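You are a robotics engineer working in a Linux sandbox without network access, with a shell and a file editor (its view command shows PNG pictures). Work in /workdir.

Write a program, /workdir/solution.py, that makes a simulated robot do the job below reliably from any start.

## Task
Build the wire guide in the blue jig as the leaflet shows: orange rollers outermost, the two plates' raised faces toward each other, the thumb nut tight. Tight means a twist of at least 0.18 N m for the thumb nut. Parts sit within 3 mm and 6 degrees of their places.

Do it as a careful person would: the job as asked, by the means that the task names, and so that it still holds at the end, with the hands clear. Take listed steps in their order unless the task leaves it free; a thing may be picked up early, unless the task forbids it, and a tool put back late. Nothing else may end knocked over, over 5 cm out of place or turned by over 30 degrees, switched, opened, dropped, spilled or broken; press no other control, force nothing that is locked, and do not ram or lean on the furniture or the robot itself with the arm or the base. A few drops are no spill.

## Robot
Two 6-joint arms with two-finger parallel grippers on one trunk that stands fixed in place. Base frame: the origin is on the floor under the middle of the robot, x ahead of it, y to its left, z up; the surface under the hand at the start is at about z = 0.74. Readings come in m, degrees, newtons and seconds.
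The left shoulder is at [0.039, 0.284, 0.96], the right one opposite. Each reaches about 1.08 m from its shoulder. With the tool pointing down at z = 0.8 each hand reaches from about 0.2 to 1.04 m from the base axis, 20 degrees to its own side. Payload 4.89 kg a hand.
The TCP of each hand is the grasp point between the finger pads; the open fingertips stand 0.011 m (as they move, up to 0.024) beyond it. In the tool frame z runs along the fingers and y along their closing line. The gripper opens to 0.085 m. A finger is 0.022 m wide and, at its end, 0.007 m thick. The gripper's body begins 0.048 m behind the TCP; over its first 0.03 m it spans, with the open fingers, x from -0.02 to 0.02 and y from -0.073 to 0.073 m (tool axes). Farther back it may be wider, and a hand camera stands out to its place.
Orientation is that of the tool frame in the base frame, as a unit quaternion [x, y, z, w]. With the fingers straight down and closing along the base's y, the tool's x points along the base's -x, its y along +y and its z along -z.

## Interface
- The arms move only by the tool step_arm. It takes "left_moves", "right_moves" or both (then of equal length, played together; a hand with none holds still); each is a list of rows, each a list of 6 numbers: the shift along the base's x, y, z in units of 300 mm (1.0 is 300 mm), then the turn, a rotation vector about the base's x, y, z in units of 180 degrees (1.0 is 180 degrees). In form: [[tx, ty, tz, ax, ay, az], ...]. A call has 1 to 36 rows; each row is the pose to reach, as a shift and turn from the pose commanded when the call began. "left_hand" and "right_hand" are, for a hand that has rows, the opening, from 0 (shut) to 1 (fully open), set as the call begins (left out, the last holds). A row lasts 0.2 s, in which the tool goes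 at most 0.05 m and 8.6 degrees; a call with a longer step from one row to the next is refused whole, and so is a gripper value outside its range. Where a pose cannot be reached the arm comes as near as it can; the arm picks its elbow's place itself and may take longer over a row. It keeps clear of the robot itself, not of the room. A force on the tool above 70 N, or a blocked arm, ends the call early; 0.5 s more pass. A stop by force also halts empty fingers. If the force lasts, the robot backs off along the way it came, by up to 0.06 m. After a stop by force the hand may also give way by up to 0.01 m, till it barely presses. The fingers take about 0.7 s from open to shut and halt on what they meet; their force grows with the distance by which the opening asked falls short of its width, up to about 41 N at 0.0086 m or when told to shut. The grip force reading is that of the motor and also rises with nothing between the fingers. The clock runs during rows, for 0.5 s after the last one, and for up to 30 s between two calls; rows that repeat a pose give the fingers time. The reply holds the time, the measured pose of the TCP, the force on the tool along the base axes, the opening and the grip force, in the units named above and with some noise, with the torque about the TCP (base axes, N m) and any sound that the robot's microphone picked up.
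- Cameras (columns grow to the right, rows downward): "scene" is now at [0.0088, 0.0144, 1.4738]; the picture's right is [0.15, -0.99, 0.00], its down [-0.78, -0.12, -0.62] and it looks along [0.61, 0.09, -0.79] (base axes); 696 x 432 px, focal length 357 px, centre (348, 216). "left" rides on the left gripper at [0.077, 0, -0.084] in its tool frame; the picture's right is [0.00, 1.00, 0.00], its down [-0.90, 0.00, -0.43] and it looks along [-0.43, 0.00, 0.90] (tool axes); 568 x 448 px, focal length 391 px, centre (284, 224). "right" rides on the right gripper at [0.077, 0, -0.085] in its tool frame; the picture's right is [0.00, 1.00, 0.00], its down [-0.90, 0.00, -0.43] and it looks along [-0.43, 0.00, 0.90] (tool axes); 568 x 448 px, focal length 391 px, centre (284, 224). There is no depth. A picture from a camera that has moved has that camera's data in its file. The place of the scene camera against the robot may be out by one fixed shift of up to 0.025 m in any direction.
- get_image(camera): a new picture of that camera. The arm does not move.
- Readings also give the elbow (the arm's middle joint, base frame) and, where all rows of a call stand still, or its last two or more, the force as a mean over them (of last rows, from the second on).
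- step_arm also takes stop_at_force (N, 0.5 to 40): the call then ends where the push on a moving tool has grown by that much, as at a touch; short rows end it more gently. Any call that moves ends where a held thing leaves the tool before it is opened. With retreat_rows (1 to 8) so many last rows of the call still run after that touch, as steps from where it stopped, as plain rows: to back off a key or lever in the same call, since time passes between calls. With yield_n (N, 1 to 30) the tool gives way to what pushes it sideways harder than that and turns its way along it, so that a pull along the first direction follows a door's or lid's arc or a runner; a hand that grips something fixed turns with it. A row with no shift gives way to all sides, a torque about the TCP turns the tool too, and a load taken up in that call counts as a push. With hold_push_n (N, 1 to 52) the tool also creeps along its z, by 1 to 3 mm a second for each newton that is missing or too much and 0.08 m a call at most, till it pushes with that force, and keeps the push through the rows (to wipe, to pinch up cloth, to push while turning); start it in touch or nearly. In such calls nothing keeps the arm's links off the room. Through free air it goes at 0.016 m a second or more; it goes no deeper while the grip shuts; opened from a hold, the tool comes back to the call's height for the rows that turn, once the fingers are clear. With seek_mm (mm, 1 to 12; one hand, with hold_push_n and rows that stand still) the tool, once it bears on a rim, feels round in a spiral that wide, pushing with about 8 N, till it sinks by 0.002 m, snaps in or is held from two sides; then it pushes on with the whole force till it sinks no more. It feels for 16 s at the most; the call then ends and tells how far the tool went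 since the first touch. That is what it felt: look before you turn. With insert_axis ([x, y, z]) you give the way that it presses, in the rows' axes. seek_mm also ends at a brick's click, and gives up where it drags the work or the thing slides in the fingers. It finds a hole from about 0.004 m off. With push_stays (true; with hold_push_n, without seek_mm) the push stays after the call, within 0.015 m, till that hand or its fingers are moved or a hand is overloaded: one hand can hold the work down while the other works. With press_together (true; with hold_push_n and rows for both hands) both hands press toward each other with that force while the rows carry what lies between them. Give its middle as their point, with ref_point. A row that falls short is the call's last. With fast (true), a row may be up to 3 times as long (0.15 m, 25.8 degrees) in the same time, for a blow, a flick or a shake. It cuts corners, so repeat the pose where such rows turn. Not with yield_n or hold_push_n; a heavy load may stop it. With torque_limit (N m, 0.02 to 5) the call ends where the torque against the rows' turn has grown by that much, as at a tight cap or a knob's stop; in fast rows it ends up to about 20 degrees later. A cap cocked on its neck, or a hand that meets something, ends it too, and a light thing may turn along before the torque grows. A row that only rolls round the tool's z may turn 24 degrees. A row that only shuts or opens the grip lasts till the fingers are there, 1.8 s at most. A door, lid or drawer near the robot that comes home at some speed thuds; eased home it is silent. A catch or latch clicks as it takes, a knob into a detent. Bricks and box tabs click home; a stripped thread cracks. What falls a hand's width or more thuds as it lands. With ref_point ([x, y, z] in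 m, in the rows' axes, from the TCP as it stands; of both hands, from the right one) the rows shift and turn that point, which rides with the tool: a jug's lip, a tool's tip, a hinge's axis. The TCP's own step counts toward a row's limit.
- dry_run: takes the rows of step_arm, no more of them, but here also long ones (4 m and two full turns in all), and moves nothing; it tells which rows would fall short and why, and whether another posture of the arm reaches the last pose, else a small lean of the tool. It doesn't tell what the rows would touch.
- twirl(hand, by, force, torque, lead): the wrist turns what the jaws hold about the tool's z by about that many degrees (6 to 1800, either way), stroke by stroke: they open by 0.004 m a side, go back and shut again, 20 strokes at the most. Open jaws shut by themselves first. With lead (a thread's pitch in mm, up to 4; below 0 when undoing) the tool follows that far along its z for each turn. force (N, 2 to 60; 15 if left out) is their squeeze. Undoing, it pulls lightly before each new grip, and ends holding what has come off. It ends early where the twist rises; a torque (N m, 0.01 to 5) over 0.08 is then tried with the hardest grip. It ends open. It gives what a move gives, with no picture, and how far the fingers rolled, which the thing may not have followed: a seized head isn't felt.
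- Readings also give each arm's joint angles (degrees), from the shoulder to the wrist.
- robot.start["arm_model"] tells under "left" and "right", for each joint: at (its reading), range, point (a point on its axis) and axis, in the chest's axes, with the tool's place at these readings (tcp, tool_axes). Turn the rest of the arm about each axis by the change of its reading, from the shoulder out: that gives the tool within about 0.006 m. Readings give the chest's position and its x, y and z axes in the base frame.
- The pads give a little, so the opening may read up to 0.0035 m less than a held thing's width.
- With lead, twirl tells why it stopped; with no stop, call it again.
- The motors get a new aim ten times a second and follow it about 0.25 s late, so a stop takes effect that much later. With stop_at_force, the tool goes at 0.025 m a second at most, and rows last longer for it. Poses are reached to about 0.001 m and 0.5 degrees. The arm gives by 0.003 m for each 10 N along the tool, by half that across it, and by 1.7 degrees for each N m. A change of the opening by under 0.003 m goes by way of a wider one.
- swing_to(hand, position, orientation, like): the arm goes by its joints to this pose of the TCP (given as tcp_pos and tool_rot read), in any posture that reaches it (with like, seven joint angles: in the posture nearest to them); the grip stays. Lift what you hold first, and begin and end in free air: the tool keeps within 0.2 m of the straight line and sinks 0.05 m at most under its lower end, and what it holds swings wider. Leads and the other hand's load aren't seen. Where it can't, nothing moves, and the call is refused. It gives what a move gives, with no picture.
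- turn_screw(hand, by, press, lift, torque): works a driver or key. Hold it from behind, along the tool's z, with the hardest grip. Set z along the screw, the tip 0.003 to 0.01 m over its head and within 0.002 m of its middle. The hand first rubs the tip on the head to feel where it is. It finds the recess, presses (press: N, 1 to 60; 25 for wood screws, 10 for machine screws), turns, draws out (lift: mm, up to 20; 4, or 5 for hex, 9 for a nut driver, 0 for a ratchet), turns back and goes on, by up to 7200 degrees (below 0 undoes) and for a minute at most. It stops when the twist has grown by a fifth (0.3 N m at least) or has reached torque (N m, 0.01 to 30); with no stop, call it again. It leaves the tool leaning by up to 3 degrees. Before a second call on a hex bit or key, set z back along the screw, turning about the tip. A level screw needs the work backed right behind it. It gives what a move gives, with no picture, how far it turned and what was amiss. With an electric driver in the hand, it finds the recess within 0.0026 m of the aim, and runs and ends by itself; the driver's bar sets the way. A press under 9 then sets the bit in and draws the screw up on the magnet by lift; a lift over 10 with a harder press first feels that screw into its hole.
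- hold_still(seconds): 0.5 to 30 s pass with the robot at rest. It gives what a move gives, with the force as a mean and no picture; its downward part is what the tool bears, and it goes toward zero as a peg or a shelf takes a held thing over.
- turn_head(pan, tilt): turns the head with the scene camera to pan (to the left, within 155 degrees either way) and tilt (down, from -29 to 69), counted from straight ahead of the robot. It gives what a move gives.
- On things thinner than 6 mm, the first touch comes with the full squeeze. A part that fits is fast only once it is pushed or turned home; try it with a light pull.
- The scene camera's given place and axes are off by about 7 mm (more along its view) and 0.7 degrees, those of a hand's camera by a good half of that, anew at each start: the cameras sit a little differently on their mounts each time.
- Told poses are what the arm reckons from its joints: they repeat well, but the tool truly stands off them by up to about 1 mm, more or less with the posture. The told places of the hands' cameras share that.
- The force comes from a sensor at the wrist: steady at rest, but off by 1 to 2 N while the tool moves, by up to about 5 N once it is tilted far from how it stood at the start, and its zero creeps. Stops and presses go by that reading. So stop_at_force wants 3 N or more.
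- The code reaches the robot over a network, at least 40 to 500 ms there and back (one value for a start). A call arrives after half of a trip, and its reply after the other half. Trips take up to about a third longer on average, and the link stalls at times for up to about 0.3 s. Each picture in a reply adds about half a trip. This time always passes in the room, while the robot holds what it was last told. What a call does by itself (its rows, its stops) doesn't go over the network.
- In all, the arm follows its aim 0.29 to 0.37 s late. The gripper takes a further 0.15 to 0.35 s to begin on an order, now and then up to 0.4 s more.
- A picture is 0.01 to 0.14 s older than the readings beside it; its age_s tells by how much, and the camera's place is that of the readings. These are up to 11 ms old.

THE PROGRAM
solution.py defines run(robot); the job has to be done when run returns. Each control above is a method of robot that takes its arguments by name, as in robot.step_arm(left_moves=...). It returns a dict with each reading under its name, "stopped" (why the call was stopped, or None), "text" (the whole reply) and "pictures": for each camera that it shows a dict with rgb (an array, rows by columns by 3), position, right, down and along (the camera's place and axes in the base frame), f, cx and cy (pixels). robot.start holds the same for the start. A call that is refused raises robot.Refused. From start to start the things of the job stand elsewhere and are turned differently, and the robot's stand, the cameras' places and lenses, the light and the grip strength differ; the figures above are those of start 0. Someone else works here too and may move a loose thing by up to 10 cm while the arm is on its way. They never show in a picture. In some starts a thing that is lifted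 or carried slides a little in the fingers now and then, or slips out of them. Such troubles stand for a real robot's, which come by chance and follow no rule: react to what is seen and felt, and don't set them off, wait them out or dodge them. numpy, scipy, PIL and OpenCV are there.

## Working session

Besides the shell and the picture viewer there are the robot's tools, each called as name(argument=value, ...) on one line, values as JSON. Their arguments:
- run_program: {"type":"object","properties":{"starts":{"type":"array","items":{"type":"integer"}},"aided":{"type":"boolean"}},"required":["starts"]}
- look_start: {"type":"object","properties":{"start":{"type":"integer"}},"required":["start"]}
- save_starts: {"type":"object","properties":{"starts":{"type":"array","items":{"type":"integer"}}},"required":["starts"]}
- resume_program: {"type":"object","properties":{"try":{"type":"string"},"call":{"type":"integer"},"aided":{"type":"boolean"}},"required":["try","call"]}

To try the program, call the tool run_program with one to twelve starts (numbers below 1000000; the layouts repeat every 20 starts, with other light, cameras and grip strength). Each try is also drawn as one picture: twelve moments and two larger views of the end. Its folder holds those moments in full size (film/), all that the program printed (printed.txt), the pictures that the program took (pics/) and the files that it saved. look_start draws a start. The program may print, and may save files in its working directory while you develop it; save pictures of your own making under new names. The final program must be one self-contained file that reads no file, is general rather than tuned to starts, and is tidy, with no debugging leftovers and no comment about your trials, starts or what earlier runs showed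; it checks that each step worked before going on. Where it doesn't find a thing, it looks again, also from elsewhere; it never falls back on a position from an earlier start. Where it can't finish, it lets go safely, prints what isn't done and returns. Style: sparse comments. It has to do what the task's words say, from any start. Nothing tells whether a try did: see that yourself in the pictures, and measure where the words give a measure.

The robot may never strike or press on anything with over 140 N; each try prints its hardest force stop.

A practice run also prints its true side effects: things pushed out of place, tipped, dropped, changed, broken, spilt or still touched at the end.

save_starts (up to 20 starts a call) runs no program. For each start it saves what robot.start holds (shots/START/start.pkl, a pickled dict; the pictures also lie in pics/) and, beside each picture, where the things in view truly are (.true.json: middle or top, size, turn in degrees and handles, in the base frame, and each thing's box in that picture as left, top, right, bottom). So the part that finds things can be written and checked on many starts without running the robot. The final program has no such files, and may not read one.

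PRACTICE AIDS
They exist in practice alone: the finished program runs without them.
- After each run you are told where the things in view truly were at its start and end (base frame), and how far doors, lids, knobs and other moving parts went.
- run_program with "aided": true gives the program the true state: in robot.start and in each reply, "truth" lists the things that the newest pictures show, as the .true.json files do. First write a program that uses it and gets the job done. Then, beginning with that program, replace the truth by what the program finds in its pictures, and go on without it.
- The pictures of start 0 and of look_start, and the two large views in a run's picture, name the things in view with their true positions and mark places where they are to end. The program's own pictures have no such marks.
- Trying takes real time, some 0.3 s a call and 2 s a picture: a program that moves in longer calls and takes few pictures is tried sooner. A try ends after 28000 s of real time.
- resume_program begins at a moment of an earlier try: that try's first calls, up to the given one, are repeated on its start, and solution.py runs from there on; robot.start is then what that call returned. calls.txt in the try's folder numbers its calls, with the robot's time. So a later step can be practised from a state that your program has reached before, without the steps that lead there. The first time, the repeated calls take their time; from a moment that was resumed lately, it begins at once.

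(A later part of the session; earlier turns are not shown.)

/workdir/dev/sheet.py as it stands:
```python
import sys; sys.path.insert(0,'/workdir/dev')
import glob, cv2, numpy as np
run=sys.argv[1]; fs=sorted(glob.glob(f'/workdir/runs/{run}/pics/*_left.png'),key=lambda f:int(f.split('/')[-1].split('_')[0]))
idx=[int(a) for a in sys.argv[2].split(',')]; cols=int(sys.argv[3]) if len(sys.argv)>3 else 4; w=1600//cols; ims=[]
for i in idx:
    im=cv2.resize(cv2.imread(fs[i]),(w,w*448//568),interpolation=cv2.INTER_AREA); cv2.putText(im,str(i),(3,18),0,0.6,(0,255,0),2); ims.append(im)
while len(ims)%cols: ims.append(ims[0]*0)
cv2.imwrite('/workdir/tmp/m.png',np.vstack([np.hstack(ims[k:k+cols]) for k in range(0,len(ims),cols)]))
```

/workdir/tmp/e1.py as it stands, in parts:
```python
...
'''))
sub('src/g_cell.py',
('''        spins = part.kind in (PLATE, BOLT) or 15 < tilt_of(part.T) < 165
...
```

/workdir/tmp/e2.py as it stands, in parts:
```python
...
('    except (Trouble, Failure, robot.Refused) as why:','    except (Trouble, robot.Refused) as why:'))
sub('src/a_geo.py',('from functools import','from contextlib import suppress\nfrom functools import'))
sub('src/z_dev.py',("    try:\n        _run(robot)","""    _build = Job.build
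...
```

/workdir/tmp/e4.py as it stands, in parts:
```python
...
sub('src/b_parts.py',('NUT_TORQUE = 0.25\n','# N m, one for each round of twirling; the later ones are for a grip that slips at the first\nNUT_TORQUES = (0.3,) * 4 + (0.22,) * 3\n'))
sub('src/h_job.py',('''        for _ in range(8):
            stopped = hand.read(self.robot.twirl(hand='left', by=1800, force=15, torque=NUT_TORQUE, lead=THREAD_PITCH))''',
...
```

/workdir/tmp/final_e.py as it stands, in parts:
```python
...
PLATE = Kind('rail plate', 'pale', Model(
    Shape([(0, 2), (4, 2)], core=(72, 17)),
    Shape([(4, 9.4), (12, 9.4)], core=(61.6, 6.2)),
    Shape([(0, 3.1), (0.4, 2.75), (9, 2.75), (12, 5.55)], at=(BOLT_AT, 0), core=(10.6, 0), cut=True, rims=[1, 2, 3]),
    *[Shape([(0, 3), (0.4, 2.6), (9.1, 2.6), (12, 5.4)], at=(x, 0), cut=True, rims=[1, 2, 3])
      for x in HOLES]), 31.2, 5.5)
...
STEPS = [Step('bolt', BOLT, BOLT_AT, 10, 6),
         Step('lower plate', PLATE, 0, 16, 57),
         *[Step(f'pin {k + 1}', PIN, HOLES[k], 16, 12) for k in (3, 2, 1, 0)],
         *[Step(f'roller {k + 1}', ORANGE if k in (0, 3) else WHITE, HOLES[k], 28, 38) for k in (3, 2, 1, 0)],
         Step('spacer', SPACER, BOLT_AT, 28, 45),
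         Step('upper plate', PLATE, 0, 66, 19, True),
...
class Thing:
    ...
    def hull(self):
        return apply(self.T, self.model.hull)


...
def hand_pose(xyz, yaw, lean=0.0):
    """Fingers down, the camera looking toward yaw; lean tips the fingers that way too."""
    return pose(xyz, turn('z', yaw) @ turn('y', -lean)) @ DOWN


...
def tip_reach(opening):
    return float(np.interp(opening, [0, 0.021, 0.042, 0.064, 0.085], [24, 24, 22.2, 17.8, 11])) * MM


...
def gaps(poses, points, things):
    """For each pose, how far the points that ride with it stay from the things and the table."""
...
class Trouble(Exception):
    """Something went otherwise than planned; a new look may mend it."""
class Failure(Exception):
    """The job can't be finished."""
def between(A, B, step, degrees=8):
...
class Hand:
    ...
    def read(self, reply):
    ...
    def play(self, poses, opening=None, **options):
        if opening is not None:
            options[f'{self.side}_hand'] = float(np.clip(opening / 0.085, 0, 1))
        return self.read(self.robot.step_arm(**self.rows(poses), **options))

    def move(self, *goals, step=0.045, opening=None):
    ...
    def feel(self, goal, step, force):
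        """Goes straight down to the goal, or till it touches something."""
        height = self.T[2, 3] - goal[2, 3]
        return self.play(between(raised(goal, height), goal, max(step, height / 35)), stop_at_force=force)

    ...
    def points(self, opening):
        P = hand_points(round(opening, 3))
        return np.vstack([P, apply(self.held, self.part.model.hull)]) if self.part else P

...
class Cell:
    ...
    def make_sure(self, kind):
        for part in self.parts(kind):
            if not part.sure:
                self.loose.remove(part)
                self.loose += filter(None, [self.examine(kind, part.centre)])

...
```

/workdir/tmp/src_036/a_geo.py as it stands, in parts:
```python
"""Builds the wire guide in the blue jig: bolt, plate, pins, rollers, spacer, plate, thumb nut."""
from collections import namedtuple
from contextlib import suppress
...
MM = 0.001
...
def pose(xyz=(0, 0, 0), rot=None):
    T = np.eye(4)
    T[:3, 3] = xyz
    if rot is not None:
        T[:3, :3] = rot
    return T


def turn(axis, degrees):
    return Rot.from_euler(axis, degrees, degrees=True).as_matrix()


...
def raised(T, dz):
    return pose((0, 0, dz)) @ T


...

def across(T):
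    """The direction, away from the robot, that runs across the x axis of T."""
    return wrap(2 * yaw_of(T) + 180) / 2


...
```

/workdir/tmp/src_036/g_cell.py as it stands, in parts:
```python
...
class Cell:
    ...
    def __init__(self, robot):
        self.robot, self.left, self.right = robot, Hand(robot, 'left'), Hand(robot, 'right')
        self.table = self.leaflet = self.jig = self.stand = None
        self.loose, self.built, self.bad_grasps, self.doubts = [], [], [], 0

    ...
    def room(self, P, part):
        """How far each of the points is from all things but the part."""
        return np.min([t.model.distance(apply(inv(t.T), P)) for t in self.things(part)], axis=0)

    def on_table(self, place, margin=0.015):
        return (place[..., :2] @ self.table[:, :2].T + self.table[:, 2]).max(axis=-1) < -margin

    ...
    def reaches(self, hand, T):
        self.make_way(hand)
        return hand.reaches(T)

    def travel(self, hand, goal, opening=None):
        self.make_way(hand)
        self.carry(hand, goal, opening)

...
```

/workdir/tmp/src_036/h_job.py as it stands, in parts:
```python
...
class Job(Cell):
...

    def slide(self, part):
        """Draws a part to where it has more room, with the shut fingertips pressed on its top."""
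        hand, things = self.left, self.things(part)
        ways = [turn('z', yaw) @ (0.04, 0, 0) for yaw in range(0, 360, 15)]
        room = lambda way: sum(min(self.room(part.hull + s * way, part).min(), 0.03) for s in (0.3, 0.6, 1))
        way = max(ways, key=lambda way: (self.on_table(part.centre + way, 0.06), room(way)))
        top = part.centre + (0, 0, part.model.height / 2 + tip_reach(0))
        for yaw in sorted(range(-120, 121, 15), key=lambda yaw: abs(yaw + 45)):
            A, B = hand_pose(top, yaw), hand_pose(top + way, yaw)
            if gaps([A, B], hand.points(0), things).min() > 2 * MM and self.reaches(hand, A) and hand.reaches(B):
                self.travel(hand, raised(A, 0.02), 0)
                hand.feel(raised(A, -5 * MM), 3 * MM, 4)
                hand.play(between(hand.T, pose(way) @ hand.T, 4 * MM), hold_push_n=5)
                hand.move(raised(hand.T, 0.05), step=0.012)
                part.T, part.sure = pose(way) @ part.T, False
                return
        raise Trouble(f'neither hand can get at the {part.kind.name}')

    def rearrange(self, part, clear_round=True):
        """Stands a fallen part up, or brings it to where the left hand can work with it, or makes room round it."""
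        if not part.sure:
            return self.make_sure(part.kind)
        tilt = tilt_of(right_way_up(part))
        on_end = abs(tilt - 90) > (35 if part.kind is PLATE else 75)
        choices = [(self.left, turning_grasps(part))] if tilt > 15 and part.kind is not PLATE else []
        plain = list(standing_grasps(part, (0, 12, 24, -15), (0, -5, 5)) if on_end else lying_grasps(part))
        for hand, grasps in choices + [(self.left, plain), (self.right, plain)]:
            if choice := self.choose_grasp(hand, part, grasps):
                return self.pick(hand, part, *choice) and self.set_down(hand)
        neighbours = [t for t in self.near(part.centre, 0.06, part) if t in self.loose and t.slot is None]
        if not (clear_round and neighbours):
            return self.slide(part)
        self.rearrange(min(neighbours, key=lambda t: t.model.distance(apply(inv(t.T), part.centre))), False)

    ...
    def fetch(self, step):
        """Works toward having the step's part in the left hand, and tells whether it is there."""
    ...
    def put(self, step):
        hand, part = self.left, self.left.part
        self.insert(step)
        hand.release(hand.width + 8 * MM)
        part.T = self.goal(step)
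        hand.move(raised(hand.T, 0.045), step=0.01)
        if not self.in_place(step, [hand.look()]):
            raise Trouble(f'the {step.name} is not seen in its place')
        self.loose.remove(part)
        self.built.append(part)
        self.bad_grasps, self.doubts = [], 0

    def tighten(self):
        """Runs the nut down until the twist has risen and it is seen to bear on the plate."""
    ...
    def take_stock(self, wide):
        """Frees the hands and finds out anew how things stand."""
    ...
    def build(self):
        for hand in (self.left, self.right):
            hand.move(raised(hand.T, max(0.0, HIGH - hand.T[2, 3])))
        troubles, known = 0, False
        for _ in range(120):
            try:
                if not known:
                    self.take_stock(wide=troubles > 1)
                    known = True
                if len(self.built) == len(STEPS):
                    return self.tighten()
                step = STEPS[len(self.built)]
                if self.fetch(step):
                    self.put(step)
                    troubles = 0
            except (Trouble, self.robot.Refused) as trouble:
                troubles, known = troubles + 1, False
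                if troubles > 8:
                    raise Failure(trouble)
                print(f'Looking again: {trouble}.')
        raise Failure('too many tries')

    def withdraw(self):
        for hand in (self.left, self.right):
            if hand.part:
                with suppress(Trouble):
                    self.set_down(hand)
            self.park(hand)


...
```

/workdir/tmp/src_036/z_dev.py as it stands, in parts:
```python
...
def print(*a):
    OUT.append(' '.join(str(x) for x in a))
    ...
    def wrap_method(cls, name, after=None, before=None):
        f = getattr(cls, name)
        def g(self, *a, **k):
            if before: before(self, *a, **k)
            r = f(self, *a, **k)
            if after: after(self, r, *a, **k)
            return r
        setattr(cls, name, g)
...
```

View /workdir/tmp/m.png

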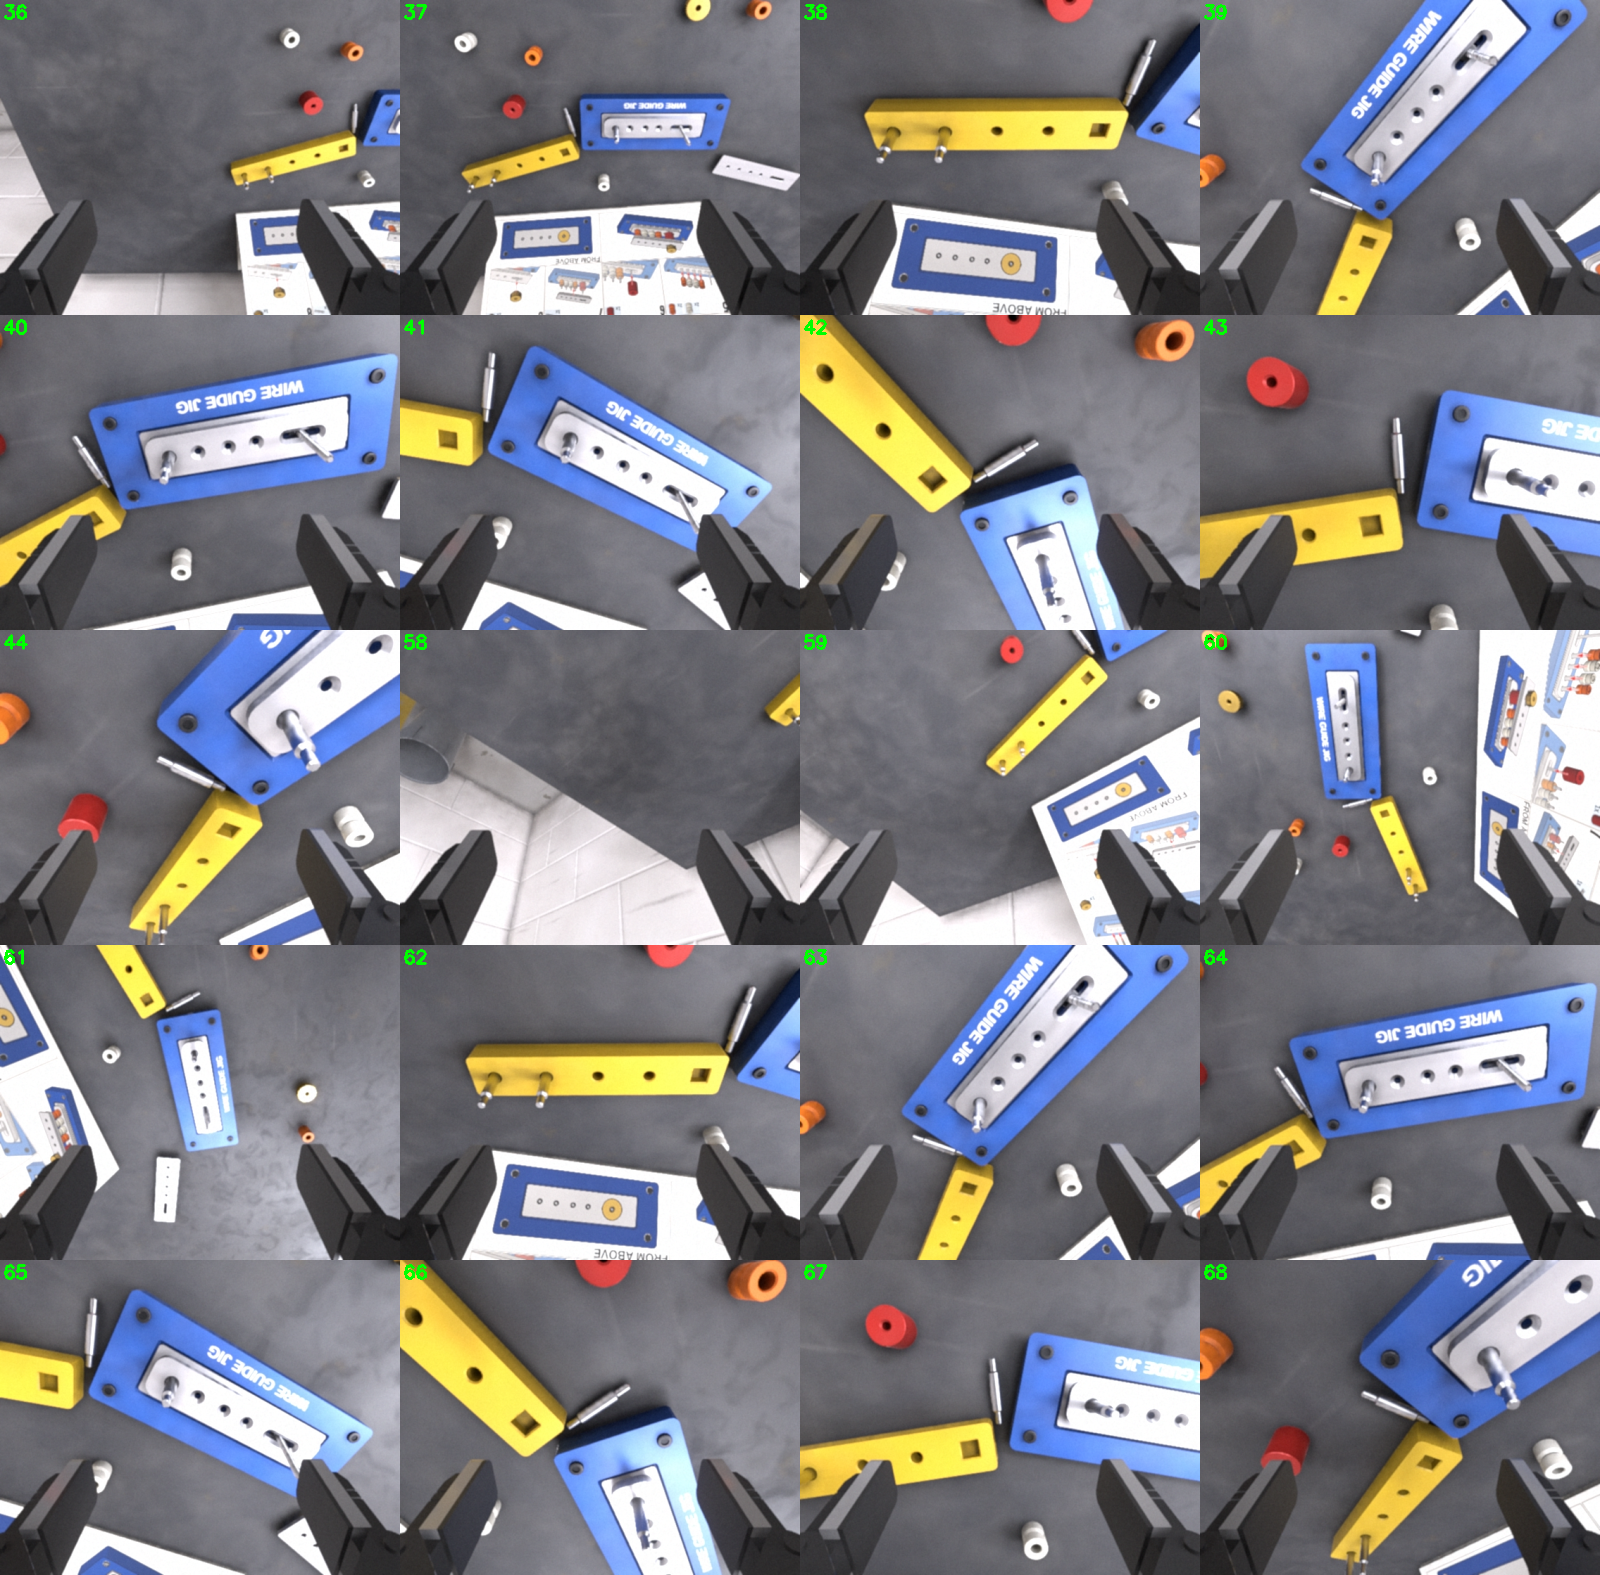

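```bash
cd /workdir && cat src/c_gripper.py src/f_grasps.py src/z_dev.py
```

```text
# ---------------------------------------------------------------- the gripper's shape

DOWN = pose(rot=turn('y', 180))


def hand_pose(xyz, yaw, lean=0.0):
    """Fingers down, the camera looking toward yaw; lean tips the fingers that way too."""
    return pose(xyz, turn('z', yaw) @ turn('y', -lean)) @ DOWN


def hand_yaw(T):
    """From -200 to 160 degrees: the wrists never turn past that seam."""
    return wrap(np.degrees(np.arctan2(-T[0, 1], T[1, 1])) + 20) - 20


def tip_reach(opening):
    return float(np.interp(opening, [0, 0.021, 0.042, 0.064, 0.085], [24, 24, 22.2, 17.8, 11])) * MM


def finger_boxes(opening):
    """Boxes (x0, x1, y0, y1, z0, z1) round the fingers, in mm in the tool frame."""
    half, tip = opening / MM / 2, tip_reach(opening) / MM
    parts = [(11, half, half + 7.5, tip - 38, tip), (7, half + 7, half + 13, tip - 40, tip - 11),
             (19, half + 2, half + 20, -70, tip - 37), (14, half + 20, max(half + 36, 52), -70, tip - 41)]
    return [(-x, x, *sorted((s * y0, s * y1)), z0, z1) for x, y0, y1, z0, z1 in parts for s in (-1, 1)]


@lru_cache(64)
def hand_points(opening):
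    """Points on the fingers, the palm, the camera and the wrist."""
    body = [(-20, 20, -70, 70, -78, -48), (-42, 42, -50, 50, -170, -78), (40, 105, -25, 25, -115, -62),
            (-55, 55, -55, 55, -300, -170)]
    points = []
    for box in finger_boxes(opening) + body:
        step = 3 if box[5] > 0 else 5 if box[5] > -60 else 8 if box[5] > -100 else 20
        axes = [np.linspace(a, b, int(np.ceil((b - a) / step)) + 1) for a, b in zip(box[::2], box[1::2])]
        P = np.stack(np.meshgrid(*axes), -1).reshape(-1, 3)
        points.append(P[((P == P.min(axis=0)) | (P == P.max(axis=0))).any(axis=1)])
    return np.vstack(points) * MM


def gaps(poses, points, things):
    """For each pose, how far the points that ride with it stay from the things and the table."""
    boxes = [(t, inv(t.T), t.hull.min(axis=0) - 0.025, t.hull.max(axis=0) + 0.025) for t in things]
    out = []
    for T in poses:
        P = apply(T, points)
        low, high = P.min(axis=0), P.max(axis=0)
        gap = min(0.025, low[2] - TABLE)
        for thing, back, a, b in boxes:
            if (a < high).all() and (b > low).all():
                near = P[((P > a) & (P < b)).all(axis=1)]
                gap = thing.model.distance(apply(back, near)).min(initial=gap)
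        out.append(gap)
    return np.array(out)


# ---------------------------------------------------------------- grasps

Grasp = namedtuple('Grasp', 'T width cost')
STEEPEST, FLATTEST, PASSING_LEAN = 28, -62, 20


def right_way_up(part):
    """The part's pose with its z upward, if it looks the same from both ends."""
    reversible = part.kind in (PIN, ORANGE, WHITE, SPACER)
    return turned(part.kind, part.T, FLIP) if reversible and part.T[2, 2] < 0 else part.T


def standing_grasps(part, leans, shifts=(0,), up=(0, 0, 1)):
    """From above, the fingers on both sides of a part that stands on one of its ends."""
    kind, T, width, tip = part.kind, part.T, part.kind.width, part.kind.tip
    if T[:3, 2] @ up < 0:
        T = turned(kind, T, FLIP)
        width, tip = (38, 3) if kind is PLATE else (width, tip)
    shifts = (0, -18, 18, -36, 36) if kind is PLATE else shifts
    for spin in range(0, 360, {PLATE: 180, BOLT: 90}.get(kind, 6)):
        for lean in leans:
            height = tip + 10 * np.cos(np.radians(lean)) + 11 * np.sin(np.radians(abs(lean)))
            for x in shifts:
                pads = T @ hand_pose(turn('z', spin) @ (x * MM, 0, height * MM), spin, lean)
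                G = pads @ pose((0, 0, 10 * MM - tip_reach(width * MM)))
                yield Grasp(G, width * MM, abs(lean) / 10 + abs(x) / (10 if kind is PLATE else 2))


def corner_grasp(part, foot, axis, yaw, lean, height, beyond):
    """The fingers' lowest corner lies `height` along the axis from the foot and `beyond` the axis (mm)."""
    R = hand_pose((0, 0, 0), yaw, lean)[:3, :3]
    corner = foot + (axis * height + np.cross(R[:, 1], axis) * -beyond) * MM
    return pose(corner - R @ (11 * MM, 0, tip_reach(part.kind.width * MM)), R)


def turning_grasps(part):
    """Grasps from which a turn about the closing line stands the part up, or lays it down if it is on its head."""
    kind, tilt = part.kind, tilt_of(part.T)
    if tilt > 165:
        T = turned(kind, part.T, FLIP)
        for yaw in range(-150, 150, 10):
            yield Grasp(corner_grasp(part, T[:3, 3], T[:3, 2], yaw, STEEPEST, 3, 9), kind.width * MM, 0)
        return
    for T in [part.T] + [turned(kind, part.T, FLIP)] * (kind not in (BOLT, NUT)):
        tilt, axis = tilt_of(T), T[:3, 2]
        if tilt < 96:
            lean = STEEPEST * min(tilt, 90) / 90
            height = {PIN: 15, BOLT: 12}.get(kind, 3) + 22 * np.sin(np.radians(tilt - lean))
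            for beyond in (11, 8, 5.5, 3):
                G = corner_grasp(part, T[:3, 3], axis, np.degrees(np.arctan2(-axis[1], -axis[0])), lean, height, beyond)
                yield Grasp(G, kind.width * MM, 1 - beyond / 11)


def lying_grasps(part):
    """From above, at any angle to a lying part; best right across it, else from end to end. A steep one by its top."""
    heading, hull = np.degrees(np.arctan2(part.T[1, 2], part.T[0, 2])), part.hull
    if part.kind in (PIN, BOLT) and abs(part.T[2, 2]) > 0.7:
        hull = hull[hull[:, 2] > hull[:, 2].max() - 0.014]
    centre = (hull.min(axis=0) + hull.max(axis=0)) / 2 if len(hull) < len(part.hull) else part.centre
    for spin, shift, lean, beyond in product(range(0, 360, 15), (0, -4, 4, -8.5, 8.5), (0, 14, 26), (8, 5.5, 3)):
        R = hand_pose((0, 0, 0), heading + spin, lean)[:3, :3]
        width, skew = np.ptp(hull @ R[:, 1]), abs(wrap(4 * spin)) / 4
        tip = centre + turn('z', heading + spin) @ (shift * MM, 0, (11 * np.sin(np.radians(lean)) - beyond) * MM)
        cost = 1 - beyond / 8 + abs(shift) / 6 + lean / 10 + skew / 8 + 2 * (45 < spin % 180 < 135)
        if width < 0.07:
            yield Grasp(pose(tip, R) @ pose((0, 0, -tip_reach(width))), width, cost)



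# ================================================================ dev harness
import pickle, time, traceback, sys
LOG, OUT = [], []
_print = print
def print(*a):
    OUT.append(' '.join(str(x) for x in a))
_run = run
def _names(ts): return [(t.kind.name, t.T.copy(), t.sure) for t in ts]
def _caller():
    f = sys._getframe(2); n = []
    while f:
        if f.f_code.co_name in ('survey', 'find_stand', 'calibrate', 'examine', 'pick', 'check_hold', 'in_place', 'put', 'tighten', 'set_down'): n.append(f.f_code.co_name)
        f = f.f_back
    return n[0] if n else '?'
def run(robot):
    S = dict(job=None, truth=[], t0=time.time())
    if 'arm_model' not in robot.start or not {'left', 'right'} <= set(robot.start.get('pictures') or ()):
        st = dict(robot.start); st['pictures'] = {s: robot.get_image(camera=s)['pictures'][s] for s in ('left', 'right')}
        st.setdefault('arm_model', {'left': {'point': [[0.06, 0.42, 0]]}, 'right': {'point': [[0.06, -0.42, 0]]}})
        robot.start = st
    init = Job.__init__
    def job_init(self, r):
        init(self, r); S['job'] = self
    Job.__init__ = job_init
    def look(self):
        r = robot.get_image(camera=self.side); pic = r['pictures'][self.side]; j = S['job']
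        S['truth'] = r.get('truth') or []
        small = dict(pic); small['rgb'] = cv2.imencode('.png', np.ascontiguousarray(pic['rgb']))[1]
        LOG.append(dict(tag=_caller(), pic=small, tool=self.T, mount=self.mount, opening=self.opening, side=self.side, truth=S['truth'], step=len(j.built),
                        things=_names(j.things()), held=(self.part.kind.name, self.held) if self.part else None))
        return View(pic, self.T, self.mount, self.opening)
    Hand.look = look
    TRUE = {'bolt': 'square head bolt'}
    def err(t):
        c = [u for u in S['truth'] if u['name'] == TRUE.get(t.kind.name, t.kind.name)]
        if not c: return f'{t.kind.name} {t.centre.round(3)} tilt {tilt_of(t.T):.0f}'
        u = min(c, key=lambda u: np.linalg.norm(t.centre - u['centre']))
        return f"{t.kind.name} {t.centre.round(3)} tilt {tilt_of(t.T):.0f}/{u['tilt']} err {((t.centre - u['centre']) * 1000).round(1)}"
    def wrap_method(cls, name, after=None, before=None):
        f = getattr(cls, name)
        def g(self, *a, **k):
            if before: before(self, *a, **k)
            r = f(self, *a, **k)
            if after: after(self, r, *a, **k)
            return r
        setattr(cls, name, g)
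    wrap_method(Cell, 'calibrate', lambda j, r, h, t: print(f'  cal {h.side} #{len(LOG)}', r[0][:3, 3].round(4), round(yaw_of(r[0]), 2), len(r[1])))
    wrap_method(Cell, 'survey', lambda j, r, k: print(f'  survey #{len(LOG)}', k, [f"{t.kind.name}{'' if t.sure else '? ' + str(t.centre.round(3))}" if t.slot is None else round(t.slot[0, 3] / MM) for t in j.loose]))
    wrap_method(Cell, 'examine', lambda j, r, k, p: print(f'  examine #{len(LOG)}', k.name, p.round(3), r and err(r)))
    wrap_method(Cell, 'check_place', lambda j, r, v, t: print(f'  place #{len(LOG)}', r, err(t)))
    wrap_method(Job, 'pick', lambda j, r, h, t, g, o: print(f'  pick {h.side} {r} yaw {hand_yaw(g.T):.0f} lean {np.degrees(np.arcsin(-g.T[2, 0])):.0f} slack {(o - g.width) * 1000:.0f} width {h.opening * 1000:.1f}'))
    def hold_before(j, h): S['held'] = h.held
    wrap_method(Job, 'check_hold', lambda j, r, h: print(f'  hold #{len(LOG)}', 'same' if h.held is S['held'] else 'SLID ' + str(((h.held - S['held'])[:3, 3] * 1000).round(1)), err(h.part)), hold_before)
    wrap_method(Job, 'insert', lambda j, r, s: print(f'  insert {s.name}: short {(j.left.part.T[2, 3] - j.goal(s)[2, 3]) * 1000:.1f} side {((j.left.part.T[:2, 3] - j.goal(s)[:2, 3]) * 1000).round(1)} t={S["t"]:.0f} real={time.time() - S["t0"]:.0f}'))
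    wrap_method(Job, 'in_place', lambda j, r, s, *a: print(f'  in_place #{len(LOG)} {s.name} {r}'))
    wrap_method(Job, 'set_down', lambda j, r, h: print(f'  set down {h.side} at {h.T[:3, 3].round(3)} yaw {hand_yaw(h.T):.0f} lean {np.degrees(np.arcsin(-h.T[2, 0])):.0f}'))
    wrap_method(Job, 'slide', lambda j, r, t: print(f'  slide to {t.centre.round(3)}'), lambda j, t: print(f'  slide {t.kind.name} from {t.centre.round(3)}'))
    def read_before(h, reply):
        S['t'] = reply.get('t', 0)
        extra = [l for l in reply['text'].split('\n') if not l.startswith(('t:', 'left', 'right', 'chest', 'head', 'stopped', 'truth'))]
        stop = reply['stopped']
        if reply is not robot.start and (extra or (stop and 'changed by as much' not in stop)): print('    >', stop, str(extra)[:300])
    wrap_method(Hand, 'read', None, read_before)
    def reaches(self, T):
        above = raised(T, 0.06)
        poses = along([self.T, *self.upright(self.T), *self.upright(above), above], 0.3, 25) + [T]
        text = robot.dry_run(**self.rows(poses))['text']
        if 'every row is in reach' not in text and S.get('dry') != len(LOG):
            S['dry'] = len(LOG); print('    dry', self.side, len(poses), self.T[:3, 3].round(2), round(hand_yaw(self.T)), T[:3, 3].round(2), round(hand_yaw(T)), repr(text[:420]))
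        return 'every row is in reach' in text
    Hand.reaches = reaches
    if DROPS:
        rng = np.random.default_rng(int(abs(robot.start['pictures']['left']['rgb'].astype(int).sum())) + SEED); done = set()
        def drop(j, step):
            h = j.left
            if step.name in done or not any(step.name.startswith(d) for d in DROPS): return
            done.add(step.name)
            if rng.random() > DROP_CHANCE: return
            goal = raised(j.seat(step) @ inv(h.held), (step.entry + 22) * MM)
            f = rng.uniform(*DROP_AT); mid = between(h.T, goal, 0.002)
            T = mid[min(len(mid) - 1, int(f * len(mid)))]; T = raised(T, max(h.T[2, 3], goal[2, 3]) - T[2, 3] + rng.uniform(0, 0.02))
            T = T @ pose(rot=turn('y', rng.uniform(*DROP_TILT) * (0.3 if step.kind is PLATE else 1)))
            while gaps([T], h.points(0.085), j.things(h.part))[0] < 0.01: T = raised(T, 0.005)
            if not h.reaches(T): return
            j.travel(h, T); print('  DROP', step.name, round(f, 2), h.part.centre.round(3), round(tilt_of(h.part.T)))
            w = h.way; h.part = None
            d = (goal[:3, 3] - h.T[:3, 3]) * (1, 1, 0); d *= min(1, 0.1 / np.linalg.norm(d)) * (rng.random() < 0.7)
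            h.play([pose(d * s + (0, 0, 0.02 * s)) @ h.T for s in (0.1, 0.35, 0.7, 1)], h.width + 0.02); h.grip(0); h.way = w
            raise Trouble('dropped on purpose')
        wrap_method(Job, 'insert', None, drop)
    if not TWIRL:
        Job.tighten = lambda j: None
    if FLIPS:
        flipped = set()
        def flip_first(j, step):
            if step.kind is PLATE and step.name not in flipped:
                flipped.add(step.name); j.make_sure(PLATE)
                plate = [p for p in j.parts(PLATE) if (p.T[2, 2] < 0) == step.flipped][0]
                choice = j.choose_grasp(j.left, plate, standing_grasps(plate, [PASSING_LEAN]))
                if choice and j.pick(j.left, plate, *choice):
                    print('  FLIP on purpose'); j.turn_over(plate)
        wrap_method(Job, 'fetch', None, flip_first)
    wrap_method(Hand, 'take', lambda h, r, t, G, w: h.side == 'right' and print(f'  take right {r} {h.opening * 1000:.1f} of {w * 1000:.1f} at {h.T[:3, 3].round(3)}'))
    if BUILT:
        def prebuilt(j, r, v): j.built[:] = [Thing(s.kind, j.goal(s)) for s in STEPS[:BUILT]]
        wrap_method(Cell, 'find_jig', prebuilt)
    if LAST:
        def enough(j, step):
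            if len(j.built) >= LAST: raise Failure('enough')
        wrap_method(Job, 'fetch', None, enough)
    _build = Job.build
    def build(j):
        try: _build(j)
        except Failure: raise
        except Exception:
            print(traceback.format_exc()); _print('CRASH'); raise
    Job.build = build
    try:
        _run(robot)
    except Exception:
        print(traceback.format_exc())
    pickle.dump(LOG, open('log.pkl', 'wb'))
    open('out.txt', 'w').write('\n'.join(OUT) + '\n')
    _print(OUT[-1][-400:])
```

```bash
cd /workdir && python3 dev/sheet.py 036_start88214 45,46,47,69,70,73,77,81,85,89,93,97,205,405,805,1205 4; ls runs/036_start88214/film; cat runs/036_start88214/pics/257_left.json | head -50
```

```text
00_0s.png
01_76s.png
02_213s.png
03_514s.png
04_1022s.png
05_1588s.png
06_2239s.png
07_3521s.png
08_4114s.png
09_4836s.png
10_5972s.png
11_6894s.png
{"position": [0.6795, 0.115, 0.9139], "right": [1.0, 0.0006, -0.0025], "down": [0.0016, -0.9036, 0.4285], "along": [-0.002, -0.4285, -0.9036], "f": 391.1, "cx": 284.0, "cy": 224.0, "age_s": 0.024}Traceback (most recent call last):
  File "/workdir/dev/sheet.py", line 6, in <module>
    im=cv2.resize(cv2.imread(fs[i]),(w,w*448//568),interpolation=cv2.INTER_AREA); cv2.putText(im,str(i),(3,18),0,0.6,(0,255,0),2); ims.append(im)
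                             ~~^^^
IndexError: list index out of range
```

View /workdir/tmp/m.png

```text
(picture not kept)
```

```bash
cd /workdir && python3 dev/sheet.py 036_start88214 45,46,47,69,70,73,77,81,85,89,93,97,205,405,605,805 4
```

```text
(no output)
```

View /workdir/tmp/m.png

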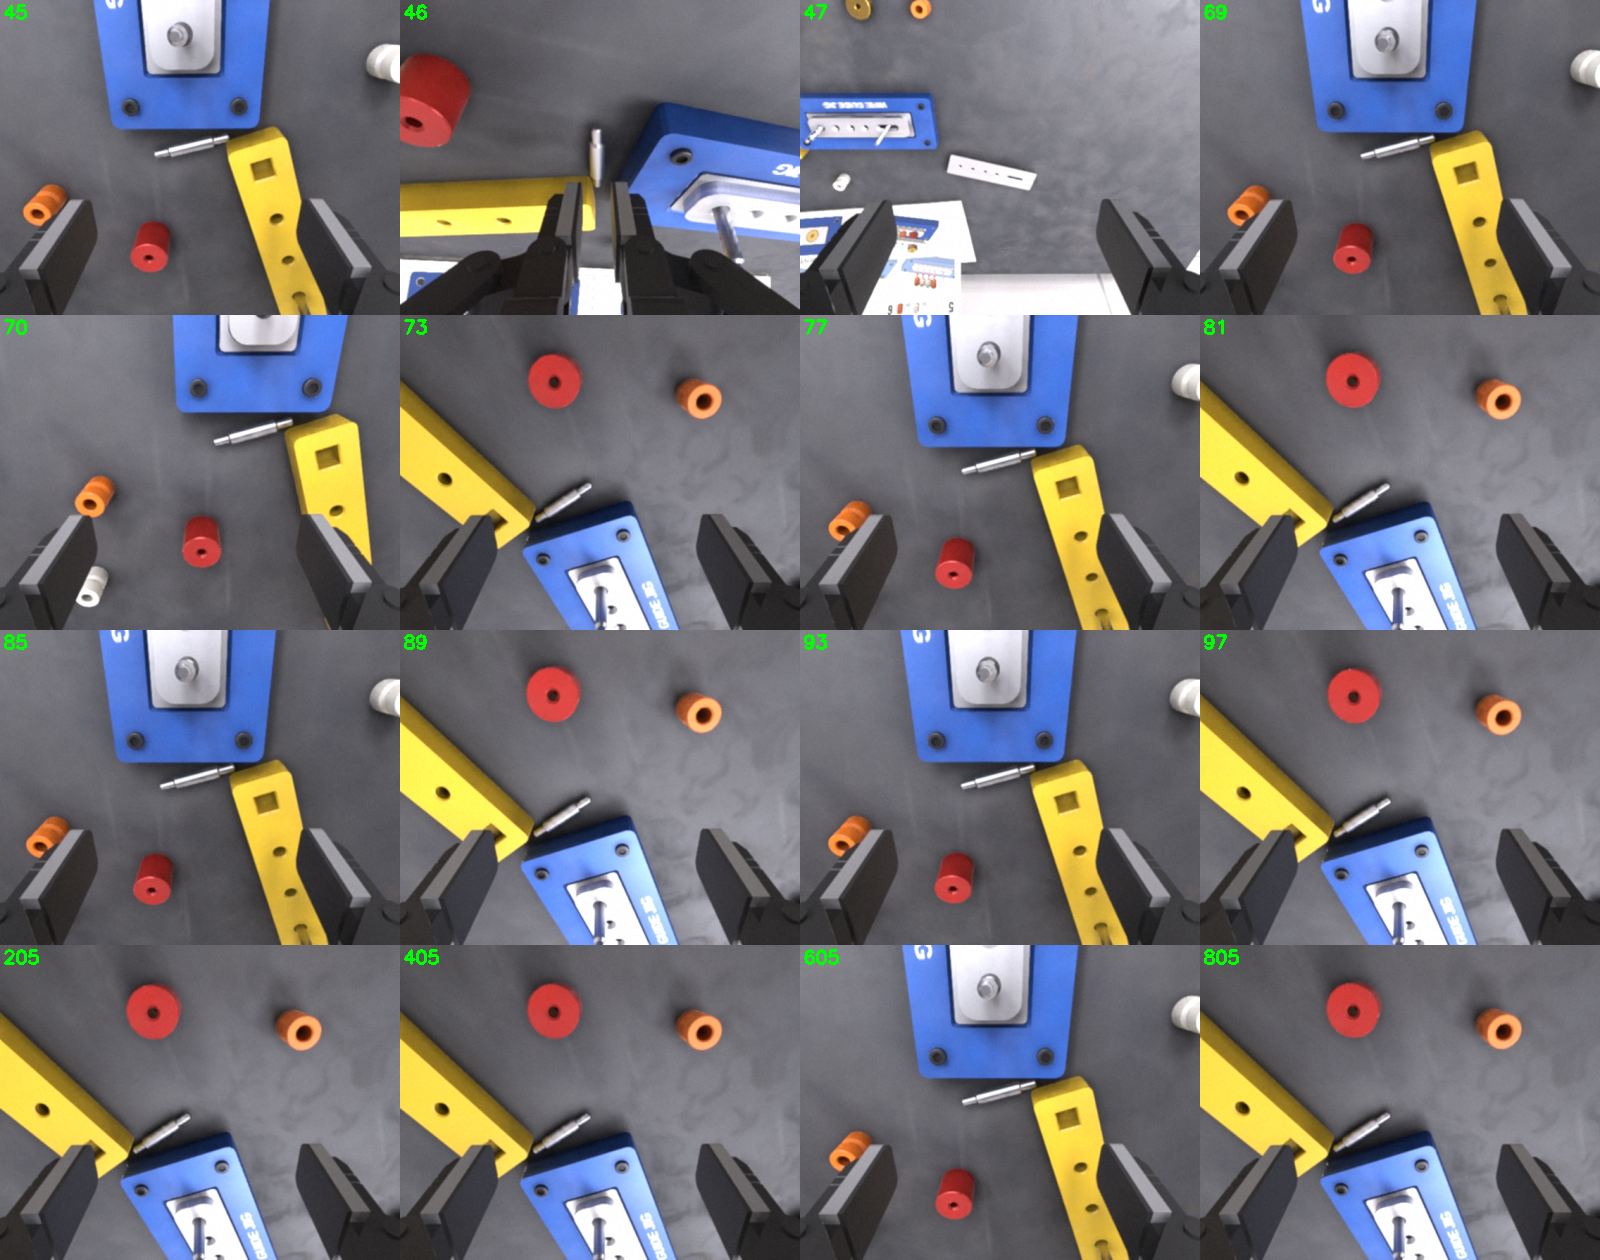

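```bash
cd /workdir && cat >> src/z_dev.py <<'EOF'
EOF
python3 - <<'EOF'
p='/workdir/src/z_dev.py'; s=open(p).read()
s=s.replace("""    def read_before(h, reply):
        S['t'] = reply.get('t', 0)
""","""    def slide_on(j, t): S['verbose'] = True
    def slide_off(j, r, t):
        S['verbose'] = False; S['slides'] = S.get('slides', 0) + 1
        if S['slides'] >= globals().get('SLIDES', 6):
            j.make_sure(t.kind); raise Failure('enough slides')
    wrap_method(Job, 'slide', slide_off, slide_on)
    def read_before(h, reply):
        S['t'] = reply.get('t', 0)
        if S.get('verbose'): print('      tcp', reply[h.side + '_tcp_pos'], 'rot', reply[h.side + '_tool_rot'], 'F', reply[h.side + '_contact_force'], 'open', reply[h.side + '_opening'], reply['stopped'])
""")
open(p,'w').write(s)
EOF
./build.sh dev "BUILT=3; LAST=4; SLIDES=1"
```

```text
1578 solution.py
```

resume_program(try="036_start88214", call=213, aided=true)

```text
start 88214: the program ran to its end; ended at 464 s after 71 calls; force stops 0; side effects: none; picture: runs/037_start88214/film.png
truly, at the start (base frame, m): square head bolt middle [0.757, 0.047, 0.783], turned -71.0 degrees; rail plate middle [0.594, 0.39, 0.746], turned -34.0 degrees; rail plate middle [0.807, 0.37, 0.746], turned -106.0 degrees; axle pin middle [0.77, 0.009, 0.769], turned -71.0 degrees; orange roller middle [0.558, 0.29, 0.752], turned -117.0 degrees; axle pin middle [0.783, -0.029, 0.769], turned -71.0 degrees; white roller middle [0.595, -0.065, 0.752], turned -61.0 degrees; axle pin middle [0.796, -0.067, 0.769], turned -71.0 degrees; white roller middle [0.826, 0.109, 0.752], turned -168.0 degrees; axle pin middle [0.809, -0.104, 0.769], turned -71.0 degrees; orange roller middle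 [0.611, 0.017, 0.752], turned -83.0 degrees; spacer middle [0.682, -0.02, 0.753], turned 31.0 degrees; thumb nut middle [0.557, 0.218, 0.748], turned 137.0 degrees; axle stand middle [0.783, -0.029, 0.75], turned -71.0 degrees
truly, at the end (base frame, m): rail plate middle [0.71, 0.18, 0.762], turned -90.0 degrees; rail plate middle [0.807, 0.37, 0.746], turned -106.0 degrees; axle pin middle [0.71, 0.125, 0.781], turned -113.0 degrees; orange roller middle [0.558, 0.29, 0.752], turned -117.0 degrees; axle pin middle [0.714, 0.059, 0.744], turned -74.0 degrees; white roller middle [0.595, -0.065, 0.752], turned -61.0 degrees; white roller middle [0.826, 0.109, 0.752], turned -168.0 degrees; orange roller middle [0.611, 0.017, 0.752], turned -83.0 degrees; spacer middle [0.682, -0.02, 0.753], turned 31.0 degrees; thumb nut middle [0.557, 0.218, 0.748], turned 137.0 degrees
Stopped: enough slides. Not done: pin 3, pin 2, pin 1, roller 4, roller 3, roller 2, roller 1, spacer, upper plate, thumb nut, tightening.
```

```bash
cd /workdir; cat runs/037_start88214/out.txt
```

```text
  cal left #10 [0.7103 0.1795 0.7401] -90.36 4
  survey #11 False [40, 80, 'rail plate? [0.809 0.367 0.746]', 'orange roller', 'orange roller? [0.559 0.289 0.752]', 'spacer', 'thumb nut', 'white roller', 'white roller']
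  in_place #14 pin 3 False
  examine #18 axle pin [0.714 0.057 0.744] axle pin [0.714 0.058 0.744] tilt 90/90 err [-0.1 -0.6 -0.1]
  slide axle pin from [0.714 0.058 0.744]
      tcp [0.7137, 0.0584, 0.8131] rot [0.382, 0.924, 0.0, 0.0] F [0.3, 0.7, -0.2] open 0.0 None
      tcp [0.7142, 0.0584, 0.7878] rot [0.383, 0.924, 0.0, 0.0] F [-0.1, -0.3, -0.1] open 0.0 None
      tcp [0.68, 0.0383, 0.766] rot [0.383, 0.924, 0.0, 0.0] F [1.0, 0.2, 0.1] open 0.0 None
      tcp [0.6798, 0.0383, 0.8167] rot [0.383, 0.924, 0.0, 0.0] F [0.3, 0.4, -0.3] open 0.0 None
  slide to [0.679 0.038 0.744]
  examine #22 axle pin [0.679 0.038 0.744] axle pin [0.714 0.058 0.744] tilt 90/90 err [-0.3 -0.9 -0.1]
Stopped: enough slides. Not done: pin 3, pin 2, pin 1, roller 4, roller 3, roller 2, roller 1, spacer, upper plate, thumb nut, tightening.
```

```bash
cd /workdir && grep -l 'slide' runs/*/out.txt; grep -h -A3 'slide .* from' runs/0[0-3][0-6]*/out.txt | cut -c1-150 | head -40
python3 - <<'EOF'
p='src/h_job.py'; s=open(p).read()
a=s.index('    def slide(self'); b=s.index('    def rearrange(')
new='''    def slide_ways(self, part):
        """Shifts not yet tried that give the part room, best first; one that can roll goes best along its axis."""
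        options = []
        for yaw in range(0, 360, 15):
            way = turn('z', heading_of(part.T) + yaw) @ (0.04, 0, 0)
            now, *rooms = [min(self.room(part.hull + s * way, part).min(), 0.03) for s in (0, 0.3, 0.6, 1)]
            fresh = all(np.linalg.norm(part.centre + way - place) > 0.015 for place in self.slides)
            if fresh and self.on_table(part.centre + way, 0.06) and min(rooms) > min(now, 0) - 2 * MM:
                options.append((sum(rooms) - 0.07 * can_roll(part) * abs(np.sin(np.radians(yaw))), way))
        return [way for _, way in sorted(options, key=lambda option: -option[0])]

    def slide(self, part):
        """Draws a part to where it has more room, with the shut fingertips pressed on its top."""
        hand, things = self.left, self.things(part)
        clear = lambda poses: gaps(poses, hand.points(0), things).min() > 1.5 * MM
        top = part.centre + (0, 0, (part.kind.width * MM if can_roll(part) else part.model.height) / 2)
        holds = sorted(product(range(-120, 121, 15), (0, 4, -4, 8, -8), (0, 4, -4)),
                       key=lambda v: abs(v[0] + 45) / 50 + np.hypot(*v[1:]))
        holds = [hand_pose(top, yaw) @ pose((x * MM, y * MM, -tip_reach(0))) for yaw, x, y in holds]
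        for way, A in product(self.slide_ways(part), [A for A in holds if clear([A])][:40]):
            B = pose(way) @ A
            if clear(between(A, B, 0.01)) and self.reaches(hand, A) and hand.reaches(B):
                self.slides += [part.centre, part.centre + way]
                self.travel(hand, raised(A, part.hull[:, 2].max() - top[2] + 0.02), 0)
                if not hand.feel(raised(A, -5 * MM), 3 * MM, 4):
                    raise Trouble(f'the fingertips did not meet the {part.kind.name}')
                hand.play(between(hand.T, pose(way) @ hand.T, 4 * MM), hold_push_n=5)
                hand.move(raised(hand.T, 0.05), step=0.012)
                part.T, part.sure = pose(way / 2) @ part.T, False
                return
        raise Trouble(f'neither hand can get at the {part.kind.name}')

'''
s=s[:a]+new+s[b:]
s=s.replace("self.bad_grasps, self.doubts = [], 0","self.bad_grasps, self.slides, self.doubts = [], [], 0")
old=s[s.index("        troubles, known = 0, False\n"):s.index("    def withdraw(")]
new='''        tries, troubles, known = Counter(), 0, False
        while tries[len(self.built)] < 25:
            tries[len(self.built)] += 1
            try:
                if not known:
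                    self.take_stock(wide=troubles > 1)
                    known = True
                if len(self.built) == len(STEPS):
                    return self.tighten()
                step = STEPS[len(self.built)]
                if self.fetch(step):
                    self.put(step)
                    troubles = 0
            except (Trouble, self.robot.Refused) as trouble:
                troubles, known = troubles + 1, False
                if troubles > 8:
                    raise Failure(trouble)
                print(f'Looking again: {trouble}.')
        raise Failure('too many tries')

'''
s=s.replace(old,new); open(p,'w').write(s)
p='src/g_cell.py'; s=open(p).read()
s=s.replace("self.loose, self.built, self.bad_grasps, self.doubts = [], [], [], 0","self.loose, self.built, self.bad_grasps, self.slides, self.doubts = [], [], [], [], 0"); open(p,'w').write(s)
p='src/a_geo.py'; s=open(p).read()
s=s.replace("from collections import namedtuple","from collections import Counter, namedtuple")
s=s.replace('''def across(T):''','''def heading_of(T):
    """The direction on the table in which the z axis of T points."""
    return np.degrees(np.arctan2(T[1, 2], T[0, 2]))


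def across(T):'''); open(p,'w').write(s)
p='src/f_grasps.py'; s=open(p).read()
s=s.replace("heading, hull = np.degrees(np.arctan2(part.T[1, 2], part.T[0, 2])), part.hull","heading, hull = heading_of(part.T), part.hull")
s=s.replace('''def standing_grasps(''','''def can_roll(part):
    return part.kind is not PLATE and abs(part.T[2, 2]) < 0.7


def standing_grasps(''',1); open(p,'w').write(s)
EOF
./build.sh dev "BUILT=3; LAST=4; SLIDES=3"
```

```text
runs/023_start19/out.txt
runs/037_start88214/out.txt
  slide rail plate from [0.593 0.179 0.746]
  slide to [0.573 0.214 0.746]
  examine #25 rail plate [0.573 0.214 0.746] rail plate [0.574 0.212 0.746] tilt 180/180 err [0.1 0.1 0. ]
  place #26 True rail plate [0.574 0.212 0.746] tilt 180/180 err [ 0.2 -0.2  0.1]
1602 solution.py
```

resume_program(try="036_start88214", call=213, aided=true)

```text
start 88214: the program ran to its end; ended at 513 s after 101 calls; force stops 0; side effects: none; picture: runs/038_start88214/film.png
truly, at the start (base frame, m): square head bolt middle [0.757, 0.047, 0.783], turned -71.0 degrees; rail plate middle [0.594, 0.39, 0.746], turned -34.0 degrees; rail plate middle [0.807, 0.37, 0.746], turned -106.0 degrees; axle pin middle [0.77, 0.009, 0.769], turned -71.0 degrees; orange roller middle [0.558, 0.29, 0.752], turned -117.0 degrees; axle pin middle [0.783, -0.029, 0.769], turned -71.0 degrees; white roller middle [0.595, -0.065, 0.752], turned -61.0 degrees; axle pin middle [0.796, -0.067, 0.769], turned -71.0 degrees; white roller middle [0.826, 0.109, 0.752], turned -168.0 degrees; axle pin middle [0.809, -0.104, 0.769], turned -71.0 degrees; orange roller middle [0.611, 0.017, 0.752], turned -83.0 degrees; spacer middle [0.682, -0.02, 0.753], turned 31.0 degrees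; thumb nut middle [0.557, 0.218, 0.748], turned 137.0 degrees; axle stand middle [0.783, -0.029, 0.75], turned -71.0 degrees
truly, at the end (base frame, m): square head bolt middle [0.71, 0.22, 0.781], turned 0.0 degrees; rail plate middle [0.71, 0.18, 0.762], turned -90.0 degrees; rail plate middle [0.807, 0.37, 0.746], turned -106.0 degrees; axle pin middle [0.71, 0.125, 0.781], turned -113.0 degrees; orange roller middle [0.558, 0.29, 0.752], turned -117.0 degrees; axle pin middle [0.71, 0.145, 0.781], turned 4.0 degrees; white roller middle [0.595, -0.065, 0.752], turned -61.0 degrees; white roller middle [0.826, 0.109, 0.752], turned -168.0 degrees; orange roller middle [0.611, 0.017, 0.752], turned -83.0 degrees; spacer middle [0.682, -0.02, 0.753], turned 31.0 degrees; thumb nut middle [0.557, 0.218, 0.748], turned 137.0 degrees
Stopped: enough. Not done: pin 2, pin 1, roller 4, roller 3, roller 2, roller 1, spacer, upper plate, thumb nut, tightening.
```

```bash
cd /workdir; cat runs/038_start88214/out.txt | cut -c1-260
```

```text
  cal left #10 [0.71   0.1798 0.7401] 90.34 4
  survey #11 False [40, 80, 'rail plate? [0.809 0.371 0.746]', 'orange roller? [0.612 0.017 0.752]', 'orange roller? [0.559 0.29  0.752]', 'spacer? [ 0.683 -0.019  0.753]', 'thumb nut? [0.557 0.218 0.748]', 'white roller', 'white roller? [ 0.596 -0.065  0.752]
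  in_place #14 pin 3 False
  examine #18 axle pin [0.72  0.058 0.744] axle pin [0.714 0.058 0.744] tilt 90/90 err [-0.3 -0.8 -0.1]
  slide axle pin from [0.714 0.058 0.744]
      tcp [0.7143, 0.0581, 0.7919] rot [0.382, 0.924, 0.0, -0.001] F [0.3, 0.7, 0.5] open 0.0 None
      tcp [0.7137, 0.0584, 0.7715] rot [0.383, 0.924, 0.0, -0.001] F [0.3, 0.4, 0.6] open 0.0 stopped in row 9 (left hand): the force on the tool changed by as much as was asked; the commanded pose now lies on the row's line, as far along as the tool got
      tcp [0.6747, 0.0469, 0.7694] rot [0.383, 0.924, 0.0, -0.001] F [1.2, -0.8, 2.3] open 0.0 None
      tcp [0.6749, 0.0475, 0.8185] rot [0.383, 0.924, 0.0, -0.001] F [0.3, 0.3, 0.1] open 0.0 None
  slide to [0.695 0.053 0.744]
  examine #22 axle pin [0.695 0.053 0.744] axle pin [0.698 0.053 0.744] tilt 90/90 err [-0.2 -0.4 -0.1]
  place #23 True axle pin [0.699 0.053 0.743] tilt 90/90 err [ 1.4 -0.  -0.6]
  pick left True yaw 16 lean 28 slack 8 width 7.7
  set down left at [0.783 0.03  0.832] yaw 60 lean -62
  place #24 True axle pin [0.771 0.009 0.769] tilt 0/0 err [-0.1 -0.1  0.4]
  pick left True yaw -47 lean 0 slack 14 width 7.9
  hold #25 same axle pin [0.71  0.146 0.815] tilt 0/1 err [-0.1 -0.3 -0.1]
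  insert pin 3: short 0.3 side [ 0. -0.] t=502 real=281
  in_place #27 pin 3 True
Stopped: enough. Not done: pin 2, pin 1, roller 4, roller 3, roller 2, roller 1, spacer, upper plate, thumb nut, tightening.
```

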